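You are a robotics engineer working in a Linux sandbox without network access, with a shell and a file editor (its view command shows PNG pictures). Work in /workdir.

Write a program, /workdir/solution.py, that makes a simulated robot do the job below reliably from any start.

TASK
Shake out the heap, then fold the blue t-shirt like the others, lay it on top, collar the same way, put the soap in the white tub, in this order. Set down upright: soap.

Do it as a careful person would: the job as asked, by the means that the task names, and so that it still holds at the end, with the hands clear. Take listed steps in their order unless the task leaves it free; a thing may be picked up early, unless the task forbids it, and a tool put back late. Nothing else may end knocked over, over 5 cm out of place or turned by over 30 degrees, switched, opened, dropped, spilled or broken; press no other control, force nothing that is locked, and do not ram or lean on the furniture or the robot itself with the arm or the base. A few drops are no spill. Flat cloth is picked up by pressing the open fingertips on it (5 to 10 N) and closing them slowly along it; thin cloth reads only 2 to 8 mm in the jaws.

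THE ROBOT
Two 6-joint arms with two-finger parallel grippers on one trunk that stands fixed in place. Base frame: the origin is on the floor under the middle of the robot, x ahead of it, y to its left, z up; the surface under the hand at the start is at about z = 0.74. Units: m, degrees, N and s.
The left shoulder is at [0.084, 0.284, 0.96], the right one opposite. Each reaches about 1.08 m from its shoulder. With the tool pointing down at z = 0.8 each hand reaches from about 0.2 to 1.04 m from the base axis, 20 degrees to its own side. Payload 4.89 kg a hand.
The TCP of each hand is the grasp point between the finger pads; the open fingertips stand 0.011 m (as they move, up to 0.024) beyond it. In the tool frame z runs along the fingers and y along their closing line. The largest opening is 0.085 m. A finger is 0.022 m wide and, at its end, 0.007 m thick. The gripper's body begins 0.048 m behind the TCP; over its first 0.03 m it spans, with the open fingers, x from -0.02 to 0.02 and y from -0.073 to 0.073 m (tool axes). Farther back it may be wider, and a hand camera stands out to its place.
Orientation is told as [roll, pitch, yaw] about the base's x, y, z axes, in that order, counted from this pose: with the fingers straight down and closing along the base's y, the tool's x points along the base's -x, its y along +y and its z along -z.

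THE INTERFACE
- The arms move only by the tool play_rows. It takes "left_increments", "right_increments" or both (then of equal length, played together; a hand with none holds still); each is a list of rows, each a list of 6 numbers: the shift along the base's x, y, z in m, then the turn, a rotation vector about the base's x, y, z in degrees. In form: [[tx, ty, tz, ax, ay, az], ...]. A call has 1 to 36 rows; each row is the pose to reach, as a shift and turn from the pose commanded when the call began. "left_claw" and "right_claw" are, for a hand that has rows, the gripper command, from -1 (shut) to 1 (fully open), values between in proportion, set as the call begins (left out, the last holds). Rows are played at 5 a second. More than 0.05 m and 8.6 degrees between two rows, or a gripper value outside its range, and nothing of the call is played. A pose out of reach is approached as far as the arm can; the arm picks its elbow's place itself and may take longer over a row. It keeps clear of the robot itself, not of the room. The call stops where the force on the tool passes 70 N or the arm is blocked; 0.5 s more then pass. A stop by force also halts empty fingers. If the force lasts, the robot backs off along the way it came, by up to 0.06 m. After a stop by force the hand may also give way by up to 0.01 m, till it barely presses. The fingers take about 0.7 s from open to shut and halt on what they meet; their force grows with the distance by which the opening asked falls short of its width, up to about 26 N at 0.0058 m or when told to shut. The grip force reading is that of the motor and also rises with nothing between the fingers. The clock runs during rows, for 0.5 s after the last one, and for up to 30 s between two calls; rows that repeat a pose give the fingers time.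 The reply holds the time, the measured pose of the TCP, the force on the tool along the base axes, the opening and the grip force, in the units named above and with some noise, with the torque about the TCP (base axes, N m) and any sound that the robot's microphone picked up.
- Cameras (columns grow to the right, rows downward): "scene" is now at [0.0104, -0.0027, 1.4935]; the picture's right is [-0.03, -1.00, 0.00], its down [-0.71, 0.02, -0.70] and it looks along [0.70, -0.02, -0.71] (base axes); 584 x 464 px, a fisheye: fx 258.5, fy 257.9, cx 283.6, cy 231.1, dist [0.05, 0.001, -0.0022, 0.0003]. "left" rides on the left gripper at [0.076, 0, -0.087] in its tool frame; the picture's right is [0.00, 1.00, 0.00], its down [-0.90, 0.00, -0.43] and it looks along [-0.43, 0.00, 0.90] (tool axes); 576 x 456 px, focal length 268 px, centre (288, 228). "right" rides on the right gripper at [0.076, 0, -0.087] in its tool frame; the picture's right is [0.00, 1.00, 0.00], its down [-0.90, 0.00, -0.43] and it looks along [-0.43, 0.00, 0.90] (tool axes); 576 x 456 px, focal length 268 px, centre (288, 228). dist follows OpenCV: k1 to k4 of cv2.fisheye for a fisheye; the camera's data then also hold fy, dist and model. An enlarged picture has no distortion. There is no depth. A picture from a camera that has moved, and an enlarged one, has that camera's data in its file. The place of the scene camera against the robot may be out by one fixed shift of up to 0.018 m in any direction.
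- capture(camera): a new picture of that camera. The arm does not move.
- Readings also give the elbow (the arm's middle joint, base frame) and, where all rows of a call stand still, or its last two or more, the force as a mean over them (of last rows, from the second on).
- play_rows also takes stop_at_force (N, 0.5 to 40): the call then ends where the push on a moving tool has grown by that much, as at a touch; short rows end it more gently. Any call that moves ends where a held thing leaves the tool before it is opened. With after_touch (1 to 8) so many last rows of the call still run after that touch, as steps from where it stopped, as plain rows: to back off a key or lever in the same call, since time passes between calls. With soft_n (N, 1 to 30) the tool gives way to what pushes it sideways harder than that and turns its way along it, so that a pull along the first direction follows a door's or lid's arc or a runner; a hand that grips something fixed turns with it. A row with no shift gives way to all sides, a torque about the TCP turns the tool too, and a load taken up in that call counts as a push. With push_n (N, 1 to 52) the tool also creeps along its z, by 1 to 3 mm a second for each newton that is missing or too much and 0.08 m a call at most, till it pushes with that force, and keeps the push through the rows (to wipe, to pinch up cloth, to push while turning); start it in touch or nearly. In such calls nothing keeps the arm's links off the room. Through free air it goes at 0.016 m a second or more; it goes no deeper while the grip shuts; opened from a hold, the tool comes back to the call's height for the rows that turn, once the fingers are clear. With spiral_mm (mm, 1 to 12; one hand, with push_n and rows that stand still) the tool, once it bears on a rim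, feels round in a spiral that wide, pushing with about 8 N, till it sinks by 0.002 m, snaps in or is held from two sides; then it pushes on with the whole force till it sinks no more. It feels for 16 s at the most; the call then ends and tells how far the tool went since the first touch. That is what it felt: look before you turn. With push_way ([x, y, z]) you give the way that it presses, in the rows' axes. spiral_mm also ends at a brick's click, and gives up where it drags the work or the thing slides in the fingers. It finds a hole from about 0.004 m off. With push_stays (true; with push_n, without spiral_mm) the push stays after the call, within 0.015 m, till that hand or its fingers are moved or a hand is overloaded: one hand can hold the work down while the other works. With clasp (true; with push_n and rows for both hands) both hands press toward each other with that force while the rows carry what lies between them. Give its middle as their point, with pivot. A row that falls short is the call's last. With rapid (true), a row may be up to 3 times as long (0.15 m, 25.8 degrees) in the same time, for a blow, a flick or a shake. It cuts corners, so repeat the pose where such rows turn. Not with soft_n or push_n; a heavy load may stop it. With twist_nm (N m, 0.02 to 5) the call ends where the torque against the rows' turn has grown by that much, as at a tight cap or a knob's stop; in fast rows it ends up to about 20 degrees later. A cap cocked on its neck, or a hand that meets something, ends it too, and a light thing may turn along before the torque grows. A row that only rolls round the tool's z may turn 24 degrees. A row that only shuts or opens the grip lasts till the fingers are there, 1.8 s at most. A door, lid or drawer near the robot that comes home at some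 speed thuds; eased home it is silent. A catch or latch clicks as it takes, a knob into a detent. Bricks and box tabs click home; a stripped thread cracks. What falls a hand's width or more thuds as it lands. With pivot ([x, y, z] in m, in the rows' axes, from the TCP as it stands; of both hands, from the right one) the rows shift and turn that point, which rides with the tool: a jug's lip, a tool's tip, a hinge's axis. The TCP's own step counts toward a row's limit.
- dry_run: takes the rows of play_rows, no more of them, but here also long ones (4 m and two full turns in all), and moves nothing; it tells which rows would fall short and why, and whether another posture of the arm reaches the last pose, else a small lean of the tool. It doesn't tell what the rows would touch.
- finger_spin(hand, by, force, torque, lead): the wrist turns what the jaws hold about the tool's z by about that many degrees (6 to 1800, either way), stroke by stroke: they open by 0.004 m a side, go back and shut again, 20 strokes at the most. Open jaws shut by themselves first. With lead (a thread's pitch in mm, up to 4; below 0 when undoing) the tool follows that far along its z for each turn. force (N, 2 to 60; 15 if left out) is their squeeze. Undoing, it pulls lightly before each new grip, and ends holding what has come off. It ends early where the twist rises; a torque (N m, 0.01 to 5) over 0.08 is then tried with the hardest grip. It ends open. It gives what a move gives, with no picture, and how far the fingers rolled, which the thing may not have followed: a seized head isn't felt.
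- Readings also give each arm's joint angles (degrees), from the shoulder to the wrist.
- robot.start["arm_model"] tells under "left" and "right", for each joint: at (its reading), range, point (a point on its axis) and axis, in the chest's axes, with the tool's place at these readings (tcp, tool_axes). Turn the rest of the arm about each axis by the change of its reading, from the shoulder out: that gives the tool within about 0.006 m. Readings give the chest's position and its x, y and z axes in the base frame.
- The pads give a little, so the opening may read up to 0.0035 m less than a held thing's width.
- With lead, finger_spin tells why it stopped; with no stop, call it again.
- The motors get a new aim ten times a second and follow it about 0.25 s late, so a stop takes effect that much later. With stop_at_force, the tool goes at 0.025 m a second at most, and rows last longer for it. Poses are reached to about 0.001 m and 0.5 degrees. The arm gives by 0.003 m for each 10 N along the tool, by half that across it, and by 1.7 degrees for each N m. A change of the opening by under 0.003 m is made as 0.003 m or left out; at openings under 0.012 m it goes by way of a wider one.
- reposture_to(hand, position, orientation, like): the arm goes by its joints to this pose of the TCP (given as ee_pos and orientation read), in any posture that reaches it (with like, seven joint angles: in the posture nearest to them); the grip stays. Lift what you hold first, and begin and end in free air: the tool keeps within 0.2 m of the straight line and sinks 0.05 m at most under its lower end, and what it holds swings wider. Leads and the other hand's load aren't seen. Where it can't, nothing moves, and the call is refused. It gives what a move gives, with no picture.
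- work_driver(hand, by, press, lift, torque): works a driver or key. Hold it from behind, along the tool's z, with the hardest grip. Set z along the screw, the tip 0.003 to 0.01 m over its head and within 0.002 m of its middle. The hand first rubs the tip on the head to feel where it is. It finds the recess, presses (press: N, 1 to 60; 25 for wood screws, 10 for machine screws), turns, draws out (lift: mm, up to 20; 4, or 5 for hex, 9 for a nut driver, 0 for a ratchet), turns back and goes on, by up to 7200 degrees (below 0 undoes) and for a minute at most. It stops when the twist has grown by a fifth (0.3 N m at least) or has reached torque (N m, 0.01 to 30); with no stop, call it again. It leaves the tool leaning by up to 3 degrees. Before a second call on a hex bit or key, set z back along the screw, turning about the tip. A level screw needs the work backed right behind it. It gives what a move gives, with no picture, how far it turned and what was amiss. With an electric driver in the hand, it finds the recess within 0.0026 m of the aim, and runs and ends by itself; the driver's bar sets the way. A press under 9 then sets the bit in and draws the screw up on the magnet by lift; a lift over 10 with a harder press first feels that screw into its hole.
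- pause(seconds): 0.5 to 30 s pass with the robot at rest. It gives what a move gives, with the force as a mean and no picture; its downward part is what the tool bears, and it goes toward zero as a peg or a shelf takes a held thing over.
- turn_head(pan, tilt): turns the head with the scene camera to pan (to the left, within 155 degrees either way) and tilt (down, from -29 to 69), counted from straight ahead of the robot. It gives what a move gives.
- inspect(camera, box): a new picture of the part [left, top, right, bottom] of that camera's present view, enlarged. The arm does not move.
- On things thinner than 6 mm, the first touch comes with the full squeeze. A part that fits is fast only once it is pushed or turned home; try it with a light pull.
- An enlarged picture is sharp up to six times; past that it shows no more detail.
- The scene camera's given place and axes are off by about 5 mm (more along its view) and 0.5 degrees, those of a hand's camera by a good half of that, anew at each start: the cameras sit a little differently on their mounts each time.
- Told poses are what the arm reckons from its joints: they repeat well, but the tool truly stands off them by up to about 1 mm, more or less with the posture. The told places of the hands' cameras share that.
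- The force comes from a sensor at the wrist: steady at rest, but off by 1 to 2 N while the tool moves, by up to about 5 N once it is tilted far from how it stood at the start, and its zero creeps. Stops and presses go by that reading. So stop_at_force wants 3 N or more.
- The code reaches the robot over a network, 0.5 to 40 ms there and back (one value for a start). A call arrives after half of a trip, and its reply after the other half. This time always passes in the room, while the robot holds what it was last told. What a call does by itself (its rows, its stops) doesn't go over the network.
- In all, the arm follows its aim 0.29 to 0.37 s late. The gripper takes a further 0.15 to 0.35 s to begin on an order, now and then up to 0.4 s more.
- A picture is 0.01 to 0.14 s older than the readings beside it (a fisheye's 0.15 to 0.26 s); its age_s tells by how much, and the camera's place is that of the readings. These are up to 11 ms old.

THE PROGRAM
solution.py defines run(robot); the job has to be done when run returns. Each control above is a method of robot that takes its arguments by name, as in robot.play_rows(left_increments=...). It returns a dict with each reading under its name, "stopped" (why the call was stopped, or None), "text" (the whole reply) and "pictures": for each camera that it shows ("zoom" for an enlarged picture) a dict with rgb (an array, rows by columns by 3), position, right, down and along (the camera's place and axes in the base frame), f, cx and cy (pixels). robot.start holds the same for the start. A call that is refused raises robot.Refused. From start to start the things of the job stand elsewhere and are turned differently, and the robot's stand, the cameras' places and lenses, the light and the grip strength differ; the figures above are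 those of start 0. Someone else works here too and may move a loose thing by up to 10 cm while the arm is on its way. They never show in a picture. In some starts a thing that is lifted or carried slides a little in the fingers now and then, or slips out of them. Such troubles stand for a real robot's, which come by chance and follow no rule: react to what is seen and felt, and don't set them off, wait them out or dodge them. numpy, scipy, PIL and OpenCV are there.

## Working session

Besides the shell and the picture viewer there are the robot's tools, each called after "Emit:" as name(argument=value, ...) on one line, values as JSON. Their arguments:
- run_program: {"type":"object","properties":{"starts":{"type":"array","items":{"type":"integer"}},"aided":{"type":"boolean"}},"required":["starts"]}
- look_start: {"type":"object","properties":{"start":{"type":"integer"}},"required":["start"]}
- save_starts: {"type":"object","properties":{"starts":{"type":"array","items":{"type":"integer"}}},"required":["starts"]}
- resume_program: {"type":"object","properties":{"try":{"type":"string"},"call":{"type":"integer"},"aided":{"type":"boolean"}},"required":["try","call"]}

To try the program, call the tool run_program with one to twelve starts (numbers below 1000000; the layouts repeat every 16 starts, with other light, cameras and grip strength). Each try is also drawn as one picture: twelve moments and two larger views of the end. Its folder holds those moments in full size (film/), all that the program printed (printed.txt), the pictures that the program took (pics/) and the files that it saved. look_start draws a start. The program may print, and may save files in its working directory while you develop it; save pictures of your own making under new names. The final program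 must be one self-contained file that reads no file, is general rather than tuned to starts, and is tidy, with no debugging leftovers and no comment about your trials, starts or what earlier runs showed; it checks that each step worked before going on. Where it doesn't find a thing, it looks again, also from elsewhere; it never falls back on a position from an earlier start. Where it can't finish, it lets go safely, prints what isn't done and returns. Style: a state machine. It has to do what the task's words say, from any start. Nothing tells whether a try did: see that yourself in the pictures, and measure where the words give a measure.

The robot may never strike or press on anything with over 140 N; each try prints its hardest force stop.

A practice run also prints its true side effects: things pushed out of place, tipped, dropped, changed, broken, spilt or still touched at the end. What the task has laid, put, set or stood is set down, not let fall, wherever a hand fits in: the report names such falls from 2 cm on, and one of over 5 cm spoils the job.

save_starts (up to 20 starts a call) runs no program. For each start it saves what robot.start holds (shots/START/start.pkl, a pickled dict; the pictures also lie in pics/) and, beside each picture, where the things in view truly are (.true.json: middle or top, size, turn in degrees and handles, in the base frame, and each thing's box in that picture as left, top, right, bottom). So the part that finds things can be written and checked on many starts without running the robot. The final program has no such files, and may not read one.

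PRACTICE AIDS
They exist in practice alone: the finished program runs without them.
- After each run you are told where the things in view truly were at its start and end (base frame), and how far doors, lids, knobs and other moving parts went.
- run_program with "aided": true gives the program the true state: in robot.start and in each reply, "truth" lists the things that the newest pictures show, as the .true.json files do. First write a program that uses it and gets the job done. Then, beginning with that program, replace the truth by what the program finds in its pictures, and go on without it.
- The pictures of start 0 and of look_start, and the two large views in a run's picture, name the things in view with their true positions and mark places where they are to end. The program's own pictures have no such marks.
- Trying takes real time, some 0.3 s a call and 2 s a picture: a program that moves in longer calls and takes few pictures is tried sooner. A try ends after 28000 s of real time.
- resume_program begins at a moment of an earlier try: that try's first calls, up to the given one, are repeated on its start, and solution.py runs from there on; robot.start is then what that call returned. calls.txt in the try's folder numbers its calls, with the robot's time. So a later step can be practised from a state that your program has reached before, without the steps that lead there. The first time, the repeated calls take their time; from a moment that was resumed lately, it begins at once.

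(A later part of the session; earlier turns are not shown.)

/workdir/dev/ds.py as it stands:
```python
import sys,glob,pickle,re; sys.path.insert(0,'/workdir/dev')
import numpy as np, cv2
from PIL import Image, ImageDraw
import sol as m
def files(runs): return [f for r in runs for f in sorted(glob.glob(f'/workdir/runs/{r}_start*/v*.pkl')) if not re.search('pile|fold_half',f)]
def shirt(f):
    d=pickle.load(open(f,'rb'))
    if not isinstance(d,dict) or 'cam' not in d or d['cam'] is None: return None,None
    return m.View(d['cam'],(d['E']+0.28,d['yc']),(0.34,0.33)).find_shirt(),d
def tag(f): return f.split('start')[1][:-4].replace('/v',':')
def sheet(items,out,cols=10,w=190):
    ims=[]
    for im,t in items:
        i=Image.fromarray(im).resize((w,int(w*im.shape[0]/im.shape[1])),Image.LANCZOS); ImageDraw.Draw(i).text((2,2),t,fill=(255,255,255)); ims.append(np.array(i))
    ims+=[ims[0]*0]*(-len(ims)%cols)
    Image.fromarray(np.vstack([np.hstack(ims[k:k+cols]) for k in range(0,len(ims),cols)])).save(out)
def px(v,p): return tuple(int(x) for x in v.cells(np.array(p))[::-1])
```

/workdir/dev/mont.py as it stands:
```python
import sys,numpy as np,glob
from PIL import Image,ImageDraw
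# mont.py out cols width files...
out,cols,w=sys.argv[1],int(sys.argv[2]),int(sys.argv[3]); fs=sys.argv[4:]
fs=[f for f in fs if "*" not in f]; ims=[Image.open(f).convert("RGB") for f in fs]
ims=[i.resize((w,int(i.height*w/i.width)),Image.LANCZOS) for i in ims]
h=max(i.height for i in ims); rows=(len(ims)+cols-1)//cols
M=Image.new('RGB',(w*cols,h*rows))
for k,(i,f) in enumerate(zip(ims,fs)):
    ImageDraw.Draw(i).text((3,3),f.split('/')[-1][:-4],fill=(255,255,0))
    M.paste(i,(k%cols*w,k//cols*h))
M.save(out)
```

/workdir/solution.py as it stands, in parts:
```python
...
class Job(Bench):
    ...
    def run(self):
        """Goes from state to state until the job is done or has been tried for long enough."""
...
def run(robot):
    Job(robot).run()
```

View /workdir/dev/v/j58.png

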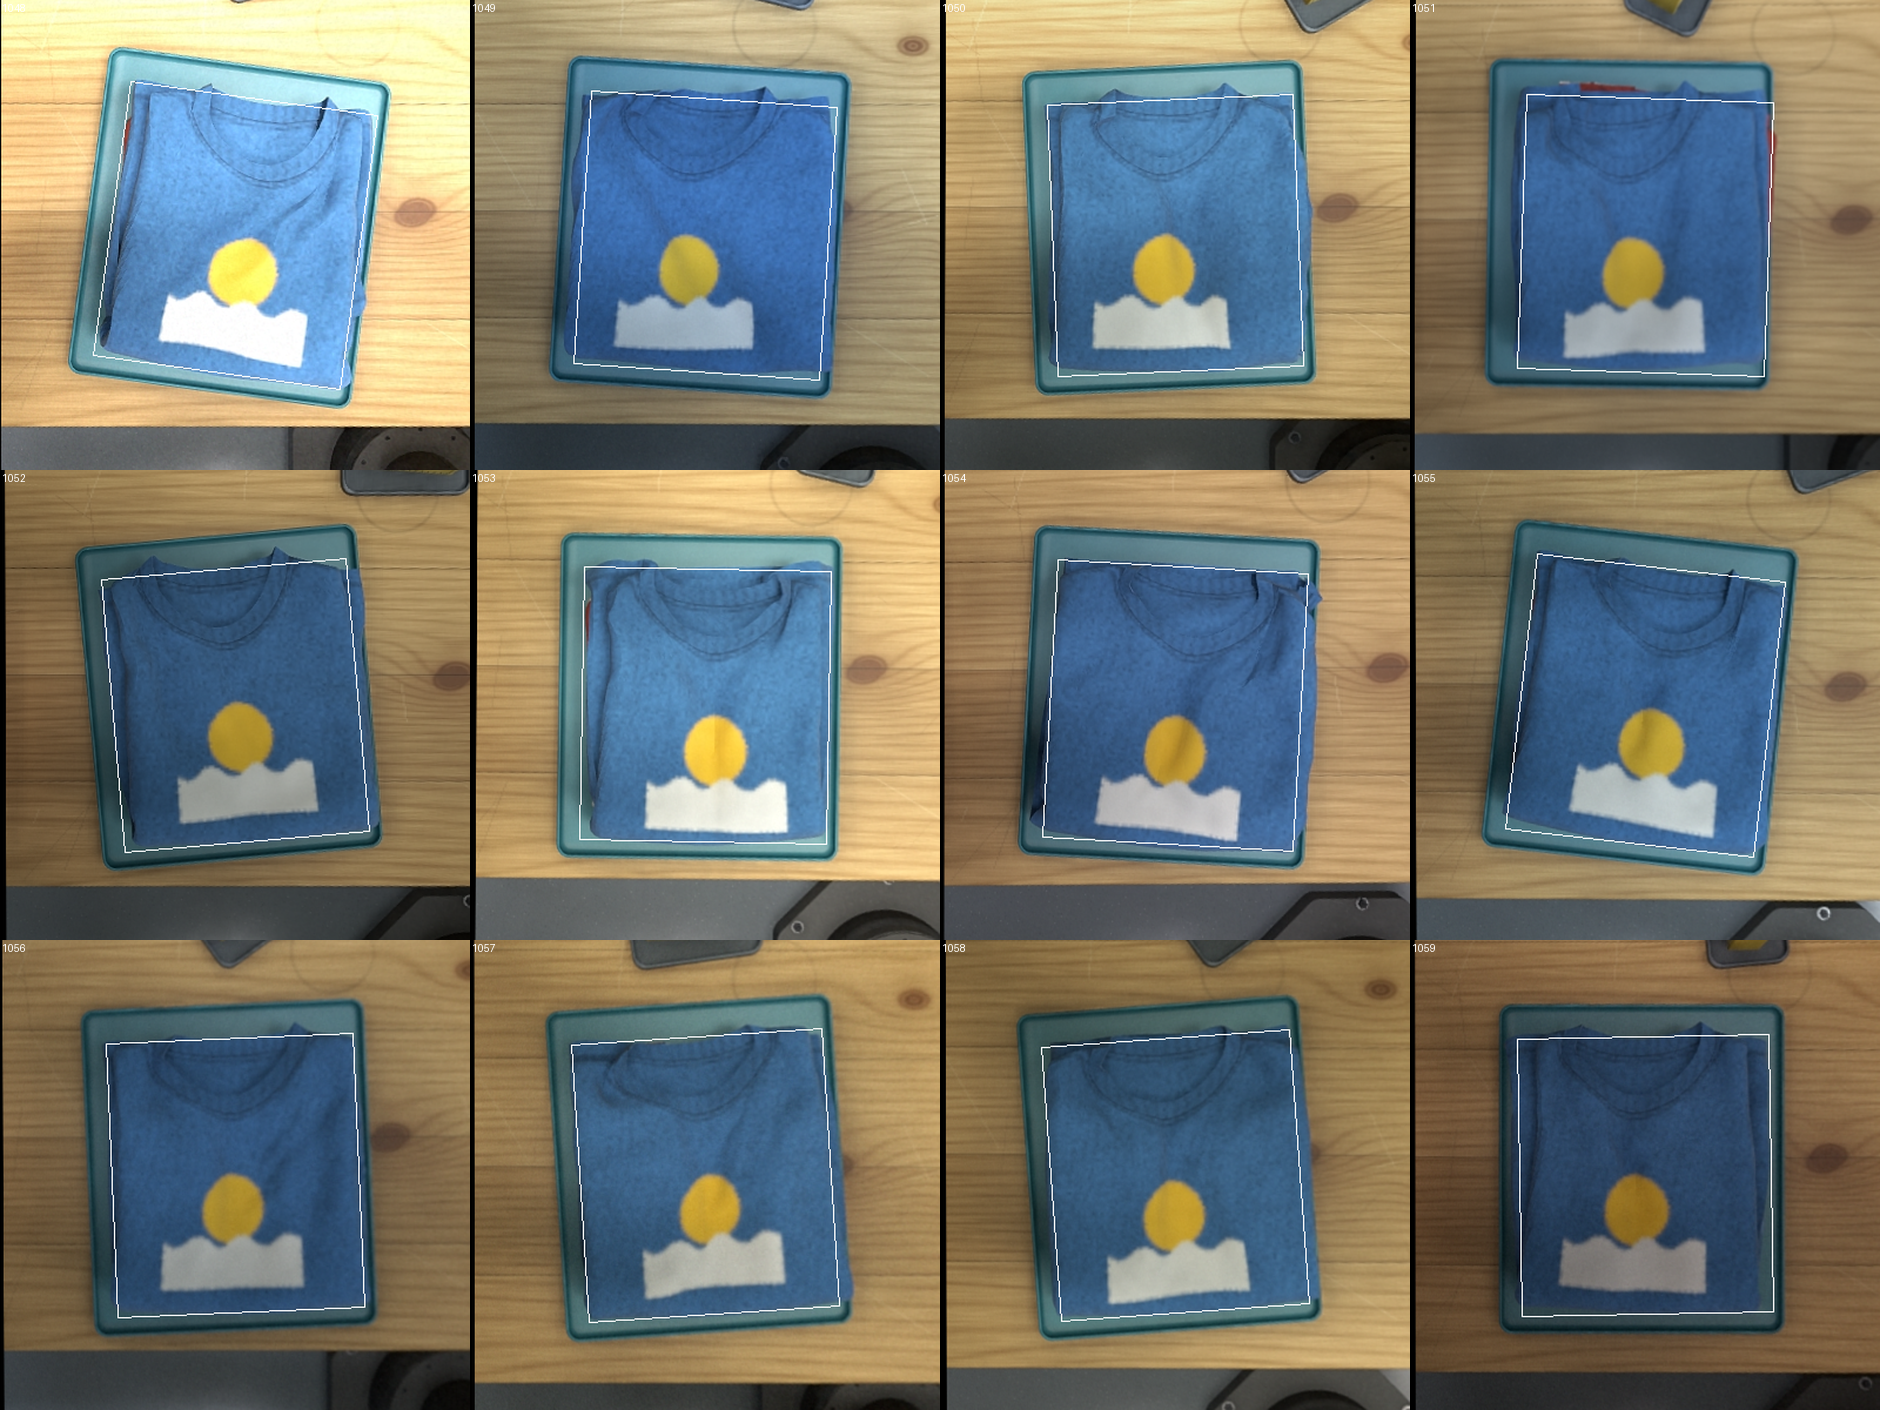

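```bash
cd /workdir/dev; cmp sol.py ../solution.py && awk 'length>120' ../solution.py && python3 -c "import sol" && grep -c "DEV\b" ../solution.py; cp -r parts parts_062; cp ../solution.py solution_062.py; diff solution_058.py solution_062.py
```

```text
0
1519c1519,1520
<         low, over, tub = 0.018, TUB.top + 0.035, self.tub
---
>         low, tub = 0.018, self.tub
>         over = TUB.top + SOAP.top               # clears the rim however far the soap slides down in the fingers
1530,1536c1531,1540
<         way = [(held, lift), (held, lift), (past, lift), (past, low), (gate, low)]
<         self.carry([{hand: shifted(p, 0, rise)} for p, rise in way], [0.1, 0.1, 0.15, 0.15, 0.15])
<         if goal is not None and self.soap.size == SOAP.size:
<             self.carry([{hand: shifted(p, 0, over)} for p in (gate, gate, goal)], 0.15)
<             self.body.move({hand: [shifted(goal, 0, low)]}, 0.1, stop_at_force=4)
<             if self.body.pose(hand)[2] < goal[2] + TUB.top / 2:
<                 return
---
>         self.carry([{hand: shifted(p, 0, lift)} for p in (held, held, past)], [0.1, 0.1, 0.15])
>         if self.body.move({hand: [shifted(past, 0, low)]}, 0.1, stop_at_force=4):
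>             raise Trouble("the soap has slid in the fingers")
>         self.carry([{hand: shifted(gate, 0, low)}], 0.15)
>         if goal is None or self.soap.size != SOAP.size:
>             self.carry([{hand: shifted(relay, 0, low)}], 0.15)
>             return
>         self.carry([{hand: shifted(p, 0, over)} for p in (gate, gate, goal)], 0.15)
>         self.body.move({hand: [shifted(goal, 0, low)]}, 0.1, stop_at_force=4)
>         if self.body.pose(hand)[2] > goal[2] + SOAP.size[2]:
1538d1541
<         self.carry([{hand: shifted(relay, 0, low)}], 0.15)
```

Emit:
run_program(starts=[1060,1061,1062,1063,1064,1065,1066,1067,1068,1069])

```text
start 1060: the program ran to its end; ended at 329 s after 179 calls; force stops 0; side effects: none; picture: runs/062_start1060/film.png
truly, at the start (base frame, m): blue t-shirt middle [0.747, 0.01, 0.775], its own corners (two of the hem, then the upper outer ends) [[0.828, 0.005, 0.742], [0.752, -0.013, 0.741], [0.73, 0.108, 0.741], [0.808, -0.063, 0.743]], the middle of its top edge [0.656, 0.063, 0.741], 17% lying open; soap middle [0.943, 0.281, 0.772], turned 53.0 degrees; wash tub top [0.706, -0.36, 0.744], turned -68.0 degrees; white tub middle [0.706, -0.36, 0.777], turned -68.0 degrees; folded red t-shirt middle [0.677, 0.43, 0.775], turned -83.0 degrees; folded white t-shirt middle [0.687, 0.438, 0.754], turned -85.0 degrees; t-shirt tray middle [0.681, 0.431, 0.746], turned -84.0 degrees
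truly, at the end (base frame, m): blue t-shirt middle [0.674, 0.434, 0.799], its own corners (two of the hem, then the upper outer ends) [[0.788, 0.496, 0.797], [0.779, 0.402, 0.792], [0.693, 0.371, 0.797], [0.682, 0.489, 0.802]], the middle of its top edge [0.783, 0.458, 0.793], 28% lying open; soap middle [0.71, -0.357, 0.772], turned 52.0 degrees; wash tub top [0.706, -0.36, 0.744], turned -68.0 degrees
Action 1: draw
Action 2: draw
Action 3: open
Action 4: open
Action 5: hem
Action 6: smooth
Action 7: fold_side
Action 8: fold_side
Action 9: fold_half
Action 10: stack
Action 11: align
Action 12: move_soap
Action 13: move_soap

start 1061: the program ran to its end; ended at 1055 s after 556 calls; force stops 0; side effects: none; picture: runs/062_start1061/film.png
truly, at the start (base frame, m): blue t-shirt middle [0.715, -0.02, 0.775], its own corners (two of the hem, then the upper outer ends) [[0.634, -0.015, 0.742], [0.71, 0.003, 0.741], [0.732, -0.118, 0.741], [0.654, 0.053, 0.743]], the middle of its top edge [0.806, -0.073, 0.741], 17% lying open; soap middle [0.887, 0.316, 0.772], turned 84.0 degrees; wash tub top [0.636, -0.45, 0.744], turned -80.0 degrees; folded red t-shirt middle [0.628, 0.388, 0.775], turned -80.0 degrees; folded white t-shirt middle [0.638, 0.398, 0.754], turned -82.0 degrees; t-shirt tray middle [0.632, 0.389, 0.746], turned -81.0 degrees; white tub middle [0.636, -0.45, 0.777], turned -80.0 degrees; small dish middle [0.887, 0.316, 0.745], turned 89.0 degrees
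truly, at the end (base frame, m): blue t-shirt middle [0.627, 0.387, 0.798], its own corners (two of the hem, then the upper outer ends) [[0.725, 0.436, 0.799], [0.75, 0.333, 0.795], [0.624, 0.296, 0.796], [0.627, 0.463, 0.794]], the middle of its top edge [0.748, 0.408, 0.79], 29% lying open; soap middle [0.633, -0.452, 0.772], turned 84.0 degrees; wash tub top [0.636, -0.45, 0.744], turned -80.0 degrees; green shorts middle [0.627, 0.817, 0.777], its own corners (two of the hem, then the upper outer ends) [[0.575, 0.826, 0.745], [0.58, 0.709, 0.745], [0.688, 0.694, 0.747], [0.715, 0.844, 0.747]], the middle of its top edge [0.643, 0.739, 0.745], 18% lying open; red tub middle [0.626, 0.808, 0.777], turned -90.0 degrees
Action 1: draw
Action 2: draw
Action 3: open
Action 4: draw
Action 5: open
Action 6: shoulders
Action 7: hem
Action 8: shoulders
Action 9: hem
Action 10: smooth
Action 11: fold_side
Action 12: fold_side
Action 13: fold_half
stack: a move ended early: out of reach
Action 14: stack
stack: a move ended early: out of reach
Action 15: stack
stack: a move ended early: out of reach
Action 16: stack
The fold is not neat: 
Action 17: retrieve
Action 18: draw
Action 19: draw
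Action 20: open
Action 21: open
Action 22: hem
Action 23: smooth
Action 24: fold_side
Action 25: fold_side
Action 26: fold_half
stack: a move ended early: out of reach
Action 27: stack
The fold is not neat: collar off the edge
Action 28: retrieve
Action 29: draw
Action 30: draw
Action 31: open
Action 32: open
Action 33: open
Action 34: shoulders
Action 35: hem
Action 36: smooth
Action 37: fold_side
Action 38: fold_side
Action 39: fold_half
Action 40: stack
Action 41: move_soap
move_soap: the hand does not hold the soap
Action 42: move_soap
Action 43: move_soap

start 1062: the program ran to its end; ended at 385 s after 193 calls; force stops 0; side effects: none; picture: runs/062_start1062/film.png
truly, at the start (base frame, m): blue t-shirt middle [0.647, 0.11, 0.775], its own corners (two of the hem, then the upper outer ends) [[0.728, 0.105, 0.742], [0.652, 0.087, 0.741], [0.63, 0.208, 0.741], [0.708, 0.037, 0.743]], the middle of its top edge [0.556, 0.163, 0.741], 17% lying open; soap middle [0.813, 0.352, 0.772], turned 90.0 degrees; wash tub top [0.571, -0.243, 0.744], turned -73.0 degrees; folded red t-shirt middle [0.576, 0.508, 0.775], turned -83.0 degrees; white tub middle [0.571, -0.243, 0.777], turned -73.0 degrees; folded white t-shirt middle [0.586, 0.516, 0.754], turned -85.0 degrees; t-shirt tray middle [0.58, 0.509, 0.746], turned -84.0 degrees; small dish middle [0.813, 0.352, 0.745], turned 95.0 degrees
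truly, at the end (base frame, m): blue t-shirt middle [0.574, 0.511, 0.799], its own corners (two of the hem, then the upper outer ends) [[0.681, 0.568, 0.791], [0.688, 0.453, 0.789], [0.574, 0.44, 0.794], [0.588, 0.564, 0.796]], the middle of its top edge [0.694, 0.518, 0.79], 28% lying open; soap middle [0.565, -0.245, 0.772], turned 92.0 degrees; wash tub top [0.571, -0.243, 0.744], turned -73.0 degrees; folded red t-shirt middle [0.576, 0.508, 0.775], turned -83.0 degrees
Action 1: draw
Action 2: open
Action 3: open
Action 4: open
Action 5: shoulders
Action 6: hem
Action 7: shoulders
Action 8: hem
Action 9: smooth
Action 10: fold_side
Action 11: fold_side
Action 12: fold_half
Action 13: stack
Action 14: move_soap

start 1063: the program ran to its end; ended at 739 s after 358 calls; force stops 0; side effects: none; picture: runs/062_start1063/film.png
truly, at the start (base frame, m): blue t-shirt middle [0.615, 0.18, 0.775], its own corners (two of the hem, then the upper outer ends) [[0.534, 0.185, 0.742], [0.61, 0.203, 0.741], [0.632, 0.082, 0.741], [0.554, 0.253, 0.743]], the middle of its top edge [0.706, 0.127, 0.741], 17% lying open; soap middle [0.783, 0.413, 0.772], turned 127.0 degrees; wash tub top [0.576, -0.235, 0.744], turned -109.0 degrees; folded red t-shirt middle [0.523, 0.544, 0.775], turned -87.0 degrees; folded white t-shirt middle [0.532, 0.549, 0.754], turned -88.0 degrees; t-shirt tray middle [0.527, 0.545, 0.746], turned -88.0 degrees; white tub middle [0.576, -0.235, 0.777], turned -109.0 degrees; small dish middle [0.783, 0.413, 0.745], turned 132.0 degrees
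truly, at the end (base frame, m): blue t-shirt middle [0.521, 0.54, 0.798], its own corners (two of the hem, then the upper outer ends) [[0.603, 0.584, 0.792], [0.611, 0.486, 0.792], [0.526, 0.428, 0.803], [0.538, 0.584, 0.79]], the middle of its top edge [0.636, 0.545, 0.79], 28% lying open; soap middle [0.571, -0.24, 0.772], turned 127.0 degrees; wash tub top [0.576, -0.235, 0.744], turned -109.0 degrees; folded red t-shirt middle [0.523, 0.544, 0.775], turned -87.0 degrees; folded white t-shirt middle [0.532, 0.549, 0.754], turned -88.0 degrees
Action 1: draw
Action 2: open
Action 3: open
Action 4: open
Action 5: draw
Action 6: open
Action 7: open
Action 8: draw
Action 9: open
Action 10: open
Action 11: draw
Action 12: open
Action 13: open
Action 14: open
Action 15: draw
Action 16: open
Action 17: draw
Action 18: open
Action 19: open
Action 20: shoulders
Action 21: hem
Action 22: smooth
Action 23: fold_side
Action 24: fold_side
Action 25: fold_half
Action 26: stack
Action 27: move_soap

start 1064: the program ran to its end; ended at 411 s after 207 calls; force stops 0; side effects: none; picture: runs/062_start1064/film.png
truly, at the start (base frame, m): blue t-shirt middle [0.597, 0.01, 0.775], its own corners (two of the hem, then the upper outer ends) [[0.678, 0.005, 0.742], [0.602, -0.013, 0.741], [0.58, 0.108, 0.741], [0.658, -0.063, 0.743]], the middle of its top edge [0.506, 0.063, 0.741], 17% lying open; soap middle [0.788, 0.378, 0.772], turned 100.0 degrees; wash tub top [0.539, -0.346, 0.744], turned -88.0 degrees; white tub middle [0.539, -0.346, 0.777], turned -88.0 degrees; folded red t-shirt middle [0.528, 0.426, 0.775], turned -97.0 degrees; folded white t-shirt middle [0.534, 0.421, 0.754], turned -98.0 degrees; t-shirt tray middle [0.532,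 0.426, 0.746], turned -98.0 degrees; small dish middle [0.788, 0.378, 0.745], turned 105.0 degrees
truly, at the end (base frame, m): blue t-shirt middle [0.522, 0.422, 0.798], its own corners (two of the hem, then the upper outer ends) [[0.634, 0.441, 0.798], [0.624, 0.336, 0.792], [0.5, 0.351, 0.794], [0.555, 0.492, 0.795]], the middle of its top edge [0.638, 0.403, 0.792], 28% lying open; soap middle [0.537, -0.351, 0.772], turned 100.0 degrees; wash tub top [0.539, -0.346, 0.744], turned -88.0 degrees; green shorts middle [0.527, 0.867, 0.777], its own corners (two of the hem, then the upper outer ends) [[0.475, 0.876, 0.745], [0.48, 0.759, 0.745], [0.588, 0.744, 0.747], [0.615, 0.894, 0.747]], the middle of its top edge [0.543, 0.789, 0.745], 18% lying open; red tub middle [0.526, 0.858, 0.777], turned -90.0 degrees
Action 1: draw
Action 2: open
Action 3: open
Action 4: open
Action 5: draw
Action 6: open
Action 7: open
Action 8: shoulders
Action 9: hem
Action 10: smooth
Action 11: fold_side
Action 12: fold_side
Action 13: fold_half
Action 14: stack
Action 15: move_soap

start 1065: the program ran to its end; ended at 281 s after 148 calls; force stops 0; side effects: none; picture: runs/062_start1065/film.png
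truly, at the start (base frame, m): blue t-shirt middle [0.697, 0.06, 0.775], its own corners (two of the hem, then the upper outer ends) [[0.778, 0.055, 0.742], [0.702, 0.037, 0.741], [0.68, 0.158, 0.741], [0.758, -0.013, 0.743]], the middle of its top edge [0.606, 0.113, 0.741], 17% lying open; soap middle [0.881, 0.373, 0.772], turned -109.0 degrees; wash tub top [0.604, -0.302, 0.744], turned -81.0 degrees; white tub middle [0.604, -0.302, 0.777], turned -81.0 degrees; folded red t-shirt middle [0.628, 0.426, 0.775], turned -93.0 degrees; folded white t-shirt middle [0.634, 0.425, 0.754], turned -94.0 degrees; t-shirt tray middle [0.632, 0.426, 0.746], turned -94.0 degrees
truly, at the end (base frame, m): blue t-shirt middle [0.623, 0.427, 0.798], its own corners (two of the hem, then the upper outer ends) [[0.739, 0.465, 0.796], [0.729, 0.371, 0.791], [0.586, 0.351, 0.802], [0.66, 0.482, 0.795]], the middle of its top edge [0.744, 0.422, 0.792], 29% lying open; soap middle [0.604, -0.309, 0.772], turned -109.0 degrees; wash tub top [0.604, -0.302, 0.744], turned -81.0 degrees
Action 1: draw
Action 2: draw
Action 3: open
Action 4: shoulders
Action 5: hem
Action 6: fold_side
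Action 7: fold_side
Action 8: fold_half
Action 9: stack
Action 10: move_soap

start 1066: the program ran to its end; ended at 263 s after 140 calls; force stops 0; side effects: none; picture: runs/062_start1066/film.png
truly, at the start (base frame, m): blue t-shirt middle [0.665, 0.13, 0.775], its own corners (two of the hem, then the upper outer ends) [[0.584, 0.135, 0.742], [0.66, 0.153, 0.741], [0.682, 0.032, 0.741], [0.604, 0.203, 0.743]], the middle of its top edge [0.756, 0.077, 0.741], 17% lying open; soap middle [0.817, 0.35, 0.772], turned -65.0 degrees; wash tub top [0.58, -0.301, 0.744], turned -97.0 degrees; folded red t-shirt middle [0.573, 0.512, 0.775], turned -87.0 degrees; folded white t-shirt middle [0.583, 0.516, 0.754], turned -88.0 degrees; t-shirt tray middle [0.577, 0.513, 0.746], turned -87.0 degrees; white tub middle [0.58, -0.301, 0.777], turned -97.0 degrees; small dish middle [0.817, 0.35, 0.745], turned -60.0 degrees
truly, at the end (base frame, m): blue t-shirt middle [0.569, 0.507, 0.799], its own corners (two of the hem, then the upper outer ends) [[0.682, 0.574, 0.791], [0.675, 0.47, 0.798], [0.605, 0.429, 0.794], [0.548, 0.56, 0.803]], the middle of its top edge [0.68, 0.517, 0.793], 29% lying open; soap middle [0.576, -0.301, 0.772], turned -64.0 degrees; wash tub top [0.58, -0.301, 0.744], turned -97.0 degrees; folded red t-shirt middle [0.573, 0.512, 0.775], turned -87.0 degrees
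Action 1: draw
Action 2: open
Action 3: shoulders
Action 4: hem
Action 5: smooth
Action 6: fold_side
Action 7: fold_side
Action 8: fold_half
Action 9: stack
Action 10: move_soap

start 1067: the program ran to its end; ended at 343 s after 176 calls; force stops 0; side effects: none; picture: runs/062_start1067/film.png
truly, at the start (base frame, m): blue t-shirt middle [0.615, 0.18, 0.775], its own corners (two of the hem, then the upper outer ends) [[0.534, 0.185, 0.742], [0.61, 0.203, 0.741], [0.632, 0.082, 0.741], [0.554, 0.253, 0.743]], the middle of its top edge [0.706, 0.127, 0.741], 17% lying open; soap middle [0.781, 0.559, 0.772], turned 149.0 degrees; wash tub top [0.541, -0.208, 0.744], turned -74.0 degrees; folded red t-shirt middle [0.535, 0.6, 0.775], turned -91.0 degrees; folded white t-shirt middle [0.542, 0.601, 0.754], turned -93.0 degrees; t-shirt tray middle [0.54, 0.601, 0.746], turned -92.0 degrees; small dish middle [0.781, 0.559, 0.745], turned 154.0 degrees; white tub middle [0.541, -0.208, 0.777], turned -74.0 degrees
truly, at the end (base frame, m): blue t-shirt middle [0.534, 0.601, 0.798], its own corners (two of the hem, then the upper outer ends) [[0.645, 0.643, 0.791], [0.624, 0.535, 0.793], [0.544, 0.544, 0.791], [0.532, 0.69, 0.794]], the middle of its top edge [0.653, 0.589, 0.791], 28% lying open; soap middle [0.543, -0.214, 0.772], turned 149.0 degrees; wash tub top [0.541, -0.208, 0.744], turned -74.0 degrees; folded red t-shirt middle [0.537, 0.597, 0.775], turned -92.0 degrees; folded white t-shirt middle [0.543, 0.597, 0.754], turned -94.0 degrees; t-shirt tray middle [0.54, 0.601, 0.746], turned -92.0 degrees
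Action 1: draw
Action 2: open
Action 3: open
Action 4: open
Action 5: shoulders
Action 6: hem
Action 7: smooth
Action 8: fold_side
Action 9: fold_side
Action 10: fold_half
Action 11: stack
Action 12: move_soap

start 1068: the program ran to its end; ended at 579 s after 288 calls; force stops 0; side effects: none; picture: runs/062_start1068/film.png
truly, at the start (base frame, m): blue t-shirt middle [0.765, 0.13, 0.775], its own corners (two of the hem, then the upper outer ends) [[0.684, 0.135, 0.742], [0.76, 0.153, 0.741], [0.782, 0.032, 0.741], [0.704, 0.203, 0.743]], the middle of its top edge [0.856, 0.077, 0.741], 17% lying open; soap middle [0.901, 0.401, 0.772], turned 85.0 degrees; wash tub top [0.731, -0.302, 0.744], turned -83.0 degrees; white tub middle [0.731, -0.302, 0.777], turned -83.0 degrees; folded red t-shirt middle [0.672, 0.564, 0.775], turned -84.0 degrees; small dish middle [0.901, 0.401, 0.745], turned 90.0 degrees; folded white t-shirt middle [0.682, 0.571, 0.754], turned -86.0 degrees; t-shirt tray middle [0.676, 0.565, 0.746], turned -85.0 degrees
truly, at the end (base frame, m): blue t-shirt middle [0.676, 0.563, 0.797], its own corners (two of the hem, then the upper outer ends) [[0.77, 0.63, 0.793], [0.779, 0.513, 0.795], [0.719, 0.465, 0.795], [0.703, 0.598, 0.791]], the middle of its top edge [0.791, 0.579, 0.788], 29% lying open; soap middle [0.727, -0.304, 0.772], turned 87.0 degrees; wash tub top [0.731, -0.302, 0.744], turned -83.0 degrees
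Action 1: draw
Action 2: open
Action 3: open
Action 4: side
Action 5: hem
Action 6: fold_side
Action 7: fold_side
Action 8: fold_side
Action 9: fold_half
The fold is not neat: sticking out
Action 10: retrieve
Action 11: draw
Action 12: open
Action 13: side
Action 14: hem
Action 15: fold_side
Action 16: fold_side
Action 17: fold_half
Action 18: stack
Action 19: move_soap
Action 20: move_soap

start 1069: the program ran to its end; ended at 606 s after 309 calls; force stops 0; side effects: none; picture: runs/062_start1069/film.png
truly, at the start (base frame, m): blue t-shirt middle [0.697, 0.06, 0.775], its own corners (two of the hem, then the upper outer ends) [[0.778, 0.055, 0.742], [0.702, 0.037, 0.741], [0.68, 0.158, 0.741], [0.758, -0.013, 0.743]], the middle of its top edge [0.606, 0.113, 0.741], 17% lying open; soap middle [0.879, 0.326, 0.772], turned 162.0 degrees; wash tub top [0.658, -0.354, 0.744], turned -84.0 degrees; folded red t-shirt middle [0.615, 0.46, 0.775], turned -90.0 degrees; folded white t-shirt middle [0.621, 0.462, 0.754], turned -91.0 degrees; t-shirt tray middle [0.619, 0.461, 0.746], turned -90.0 degrees; white tub middle [0.658, -0.354, 0.777], turned -84.0 degrees; small dish middle [0.879, 0.326, 0.745], turned 167.0 degrees
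truly, at the end (base frame, m): blue t-shirt middle [0.604, 0.458, 0.8], its own corners (two of the hem, then the upper outer ends) [[0.712, 0.479, 0.789], [0.711, 0.408, 0.794], [0.567, 0.408, 0.796], [0.603, 0.462, 0.79]], the middle of its top edge [0.73, 0.456, 0.79], 28% lying open; soap middle [0.658, -0.361, 0.772], turned 162.0 degrees; wash tub top [0.658, -0.354, 0.744], turned -84.0 degrees
Action 1: draw
Action 2: open
Action 3: open
Action 4: hem
Action 5: smooth
Action 6: fold_side
Action 7: fold_side
Action 8: fold_half
Action 9: stack
The shirt does not lie neatly on the pile: size, size over all
Action 10: retrieve
Action 11: draw
Action 12: open
Action 13: draw
Action 14: shoulders
Action 15: open
Action 16: open
Action 17: hem
Action 18: fold_side
Action 19: fold_side
Action 20: fold_half
Action 21: stack
Action 22: move_soap
Action 23: move_soap
```

```bash
cd /workdir/dev; python3 judge.py 062; cp v/a.png v/j62.png; python3 - <<'E'
import glob,subprocess
fs=[]
for d in sorted(glob.glob('/workdir/runs/062_start*')):
    p=sorted([f for f in glob.glob(d+'/pics/*.png') if 'zoom' not in f and 'scene' not in f],key=lambda f:int(f.split('/')[-1].split('_')[0]))[-1]
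    q='/workdir/dev/v/e_%s.png'%d[-4:]; subprocess.run(['cp',p,q]); fs.append(q)
subprocess.run(['python3','mont.py','v/s62.png','5','300',*fs])
E
ls ../runs/062_start1061/pics | grep png | tail -12 | tr '\n' ' '; cmp solution_062.py ../solution.py && echo same
```

```text
1060 pile [0.675 0.43 ] [0.235 0.212] shirt [0.231 0.22 ] corner off 0.006 turn 0.5 out 0.010 fill 0.98 sun 0.144 0.010 crease 0.104
1061 pile [0.631 0.387] [0.236 0.212] shirt [0.241 0.219] corner off 0.009 turn -0.6 out 0.006 fill 0.98 sun 0.148 0.011 crease 0.059
1062 pile [0.576 0.51 ] [0.236 0.213] shirt [0.238 0.223] corner off 0.006 turn -0.5 out 0.008 fill 0.97 sun 0.148 -0.000 crease 0.069
1063 pile [0.523 0.546] [0.235 0.212] shirt [0.232 0.222] corner off 0.007 turn -0.1 out 0.009 fill 0.98 sun 0.140 0.002 crease 0.127
1064 pile [0.529 0.429] [0.232 0.209] shirt [0.232 0.212] corner off 0.008 turn 0.2 out 0.005 fill 0.98 sun 0.143 -0.008 crease 0.095
1065 pile [0.627 0.421] [0.235 0.211] shirt [0.237 0.23 ] corner off 0.013 turn 0.2 out 0.008 fill 0.97 sun 0.146 0.004 crease 0.082
1066 pile [0.571 0.507] [0.231 0.208] shirt [0.233 0.221] corner off 0.013 turn 1.1 out 0.005 fill 0.98 sun 0.148 0.001 crease 0.100
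1067 pile [0.533 0.601] [0.232 0.21 ] shirt [0.231 0.22 ] corner off 0.011 turn -1.9 out 0.005 fill 0.99 sun 0.143 0.007 crease 0.083
1068 pile [0.674 0.562] [0.235 0.212] shirt [0.24  0.227] corner off 0.011 turn -0.6 out 0.009 fill 0.97 sun 0.134 0.004 crease 0.074
1069 pile [0.612 0.458] [0.231 0.209] shirt [0.235 0.217] corner off 0.007 turn 0.1 out 0.008 fill 0.97 sun 0.156 -0.004 crease 0.057
555_zoom.png 557_right.png 559_left.png 561_left.png 574_right.png 576_left.png 578_right.png 585_right.png 587_left.png 589_right.png 603_right.png 605_right.png same
```

View /workdir/dev/v/j62.png

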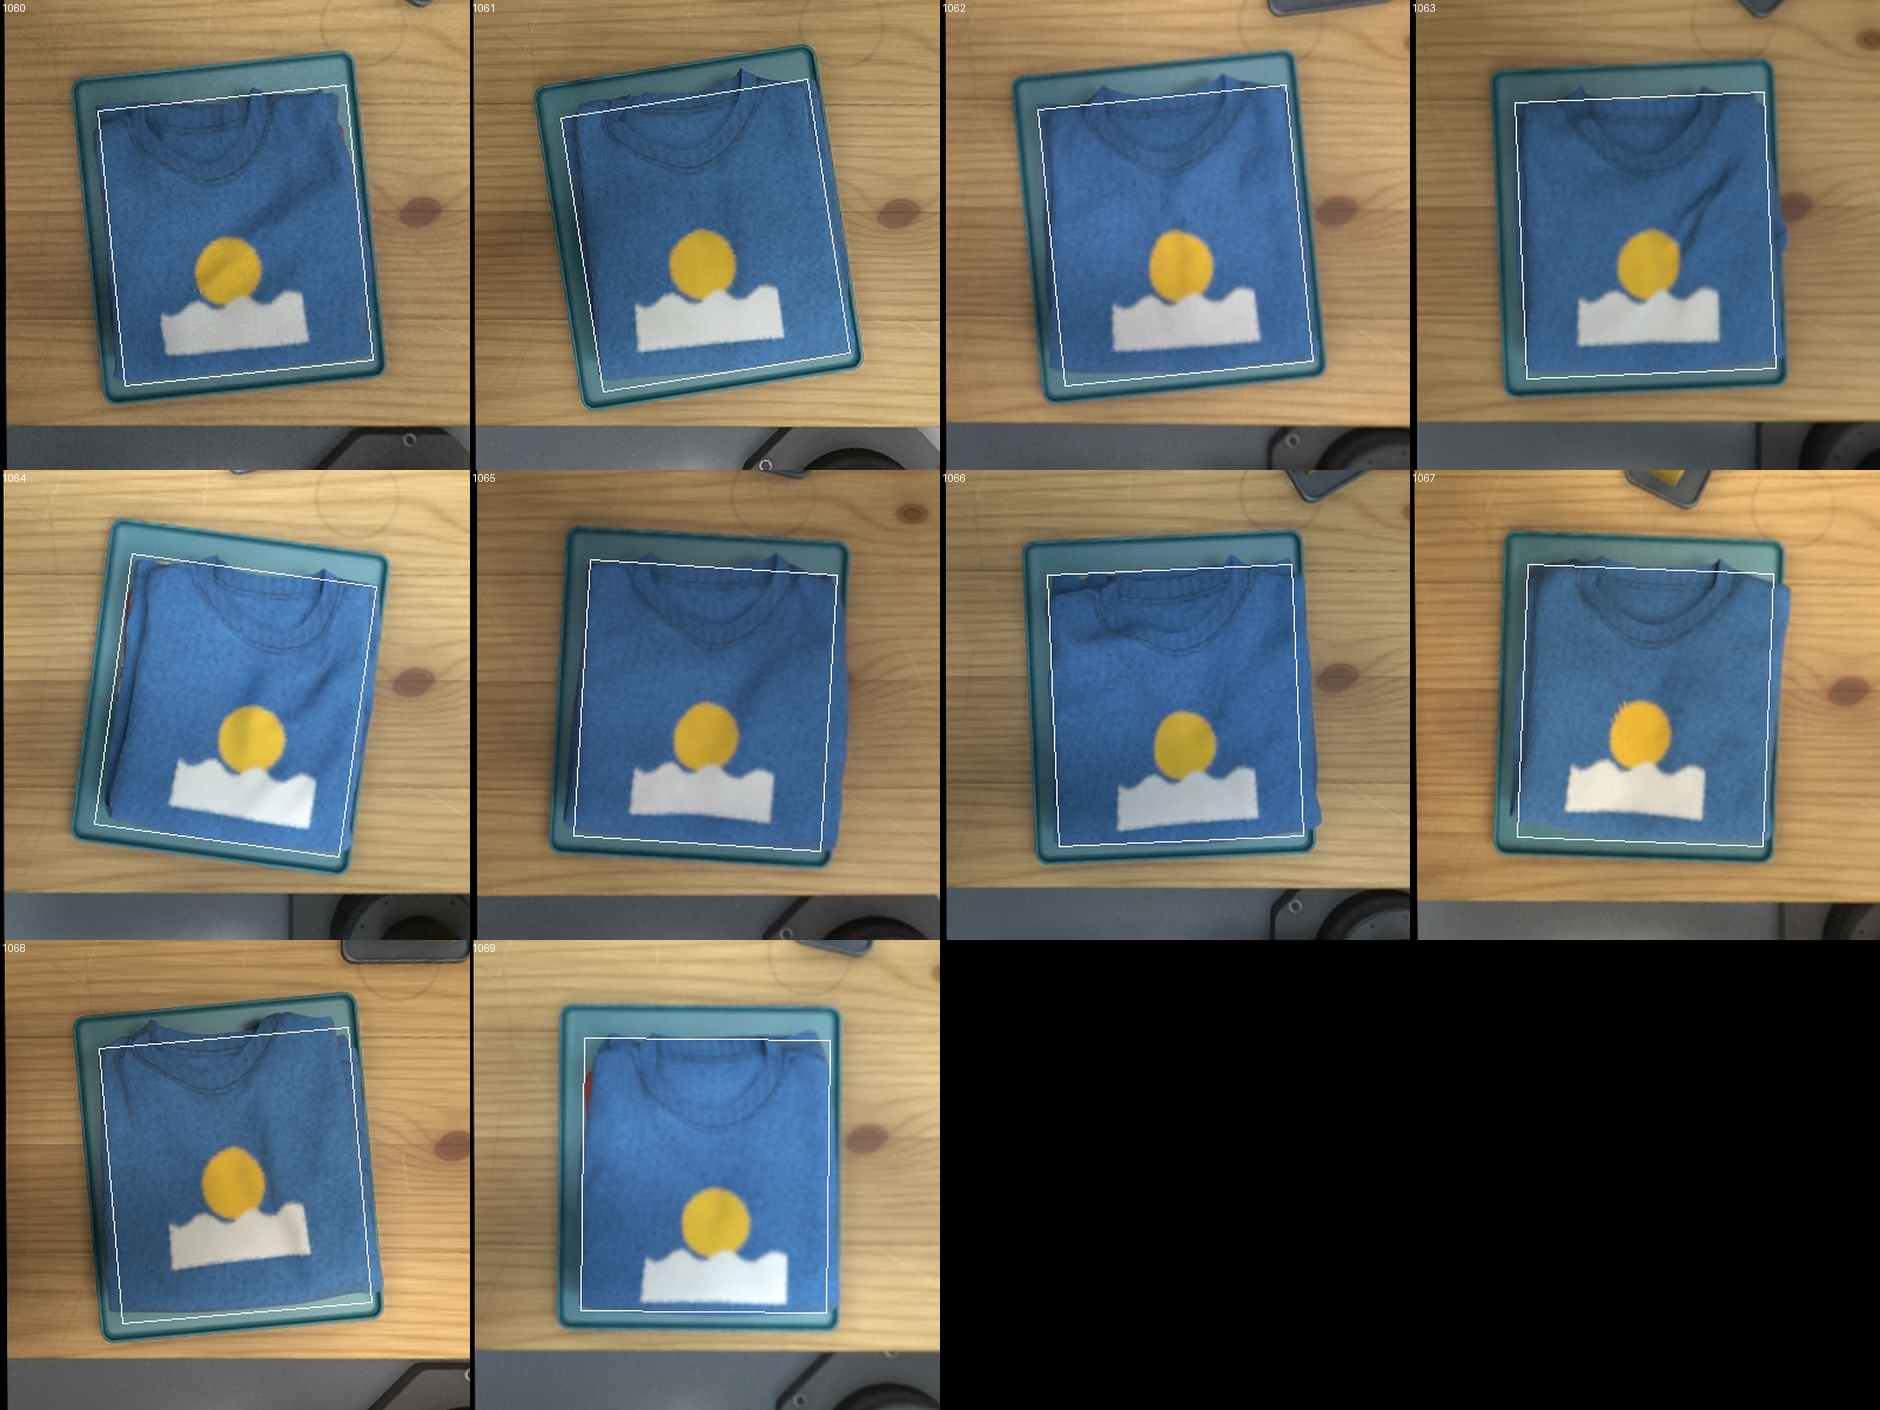

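View /workdir/dev/v/s62.png

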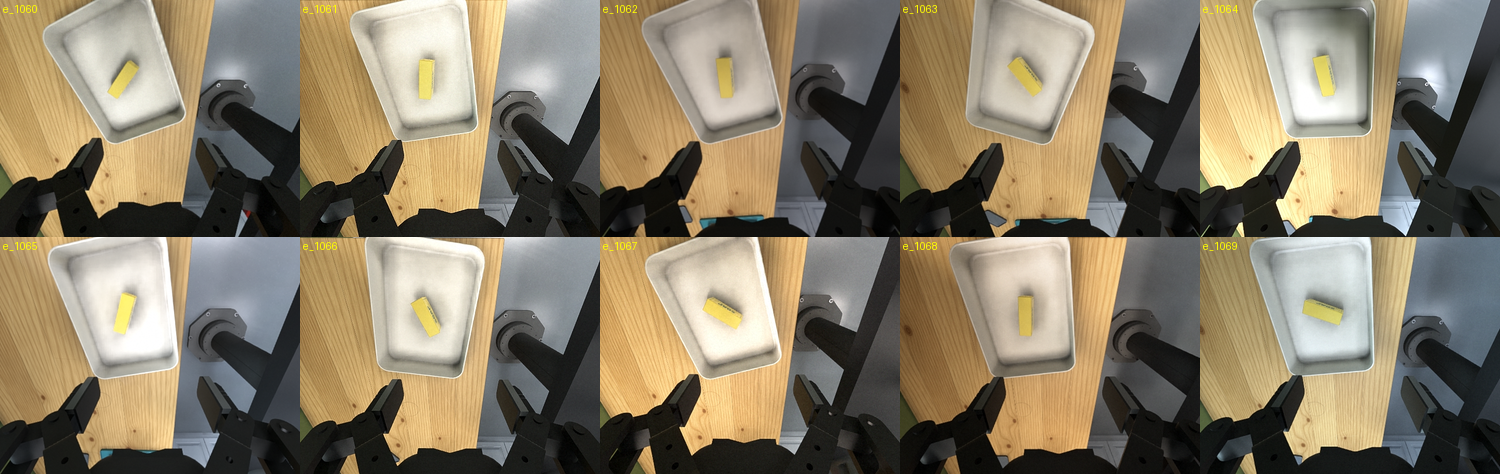

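```bash
cd /workdir && cmp solution.py dev/solution_062.py && echo identical && python3 -c "import ast;ast.parse(open('solution.py').read());print('parses')" && wc -l solution.py
```

```text
identical
parses
1553 solution.py
```

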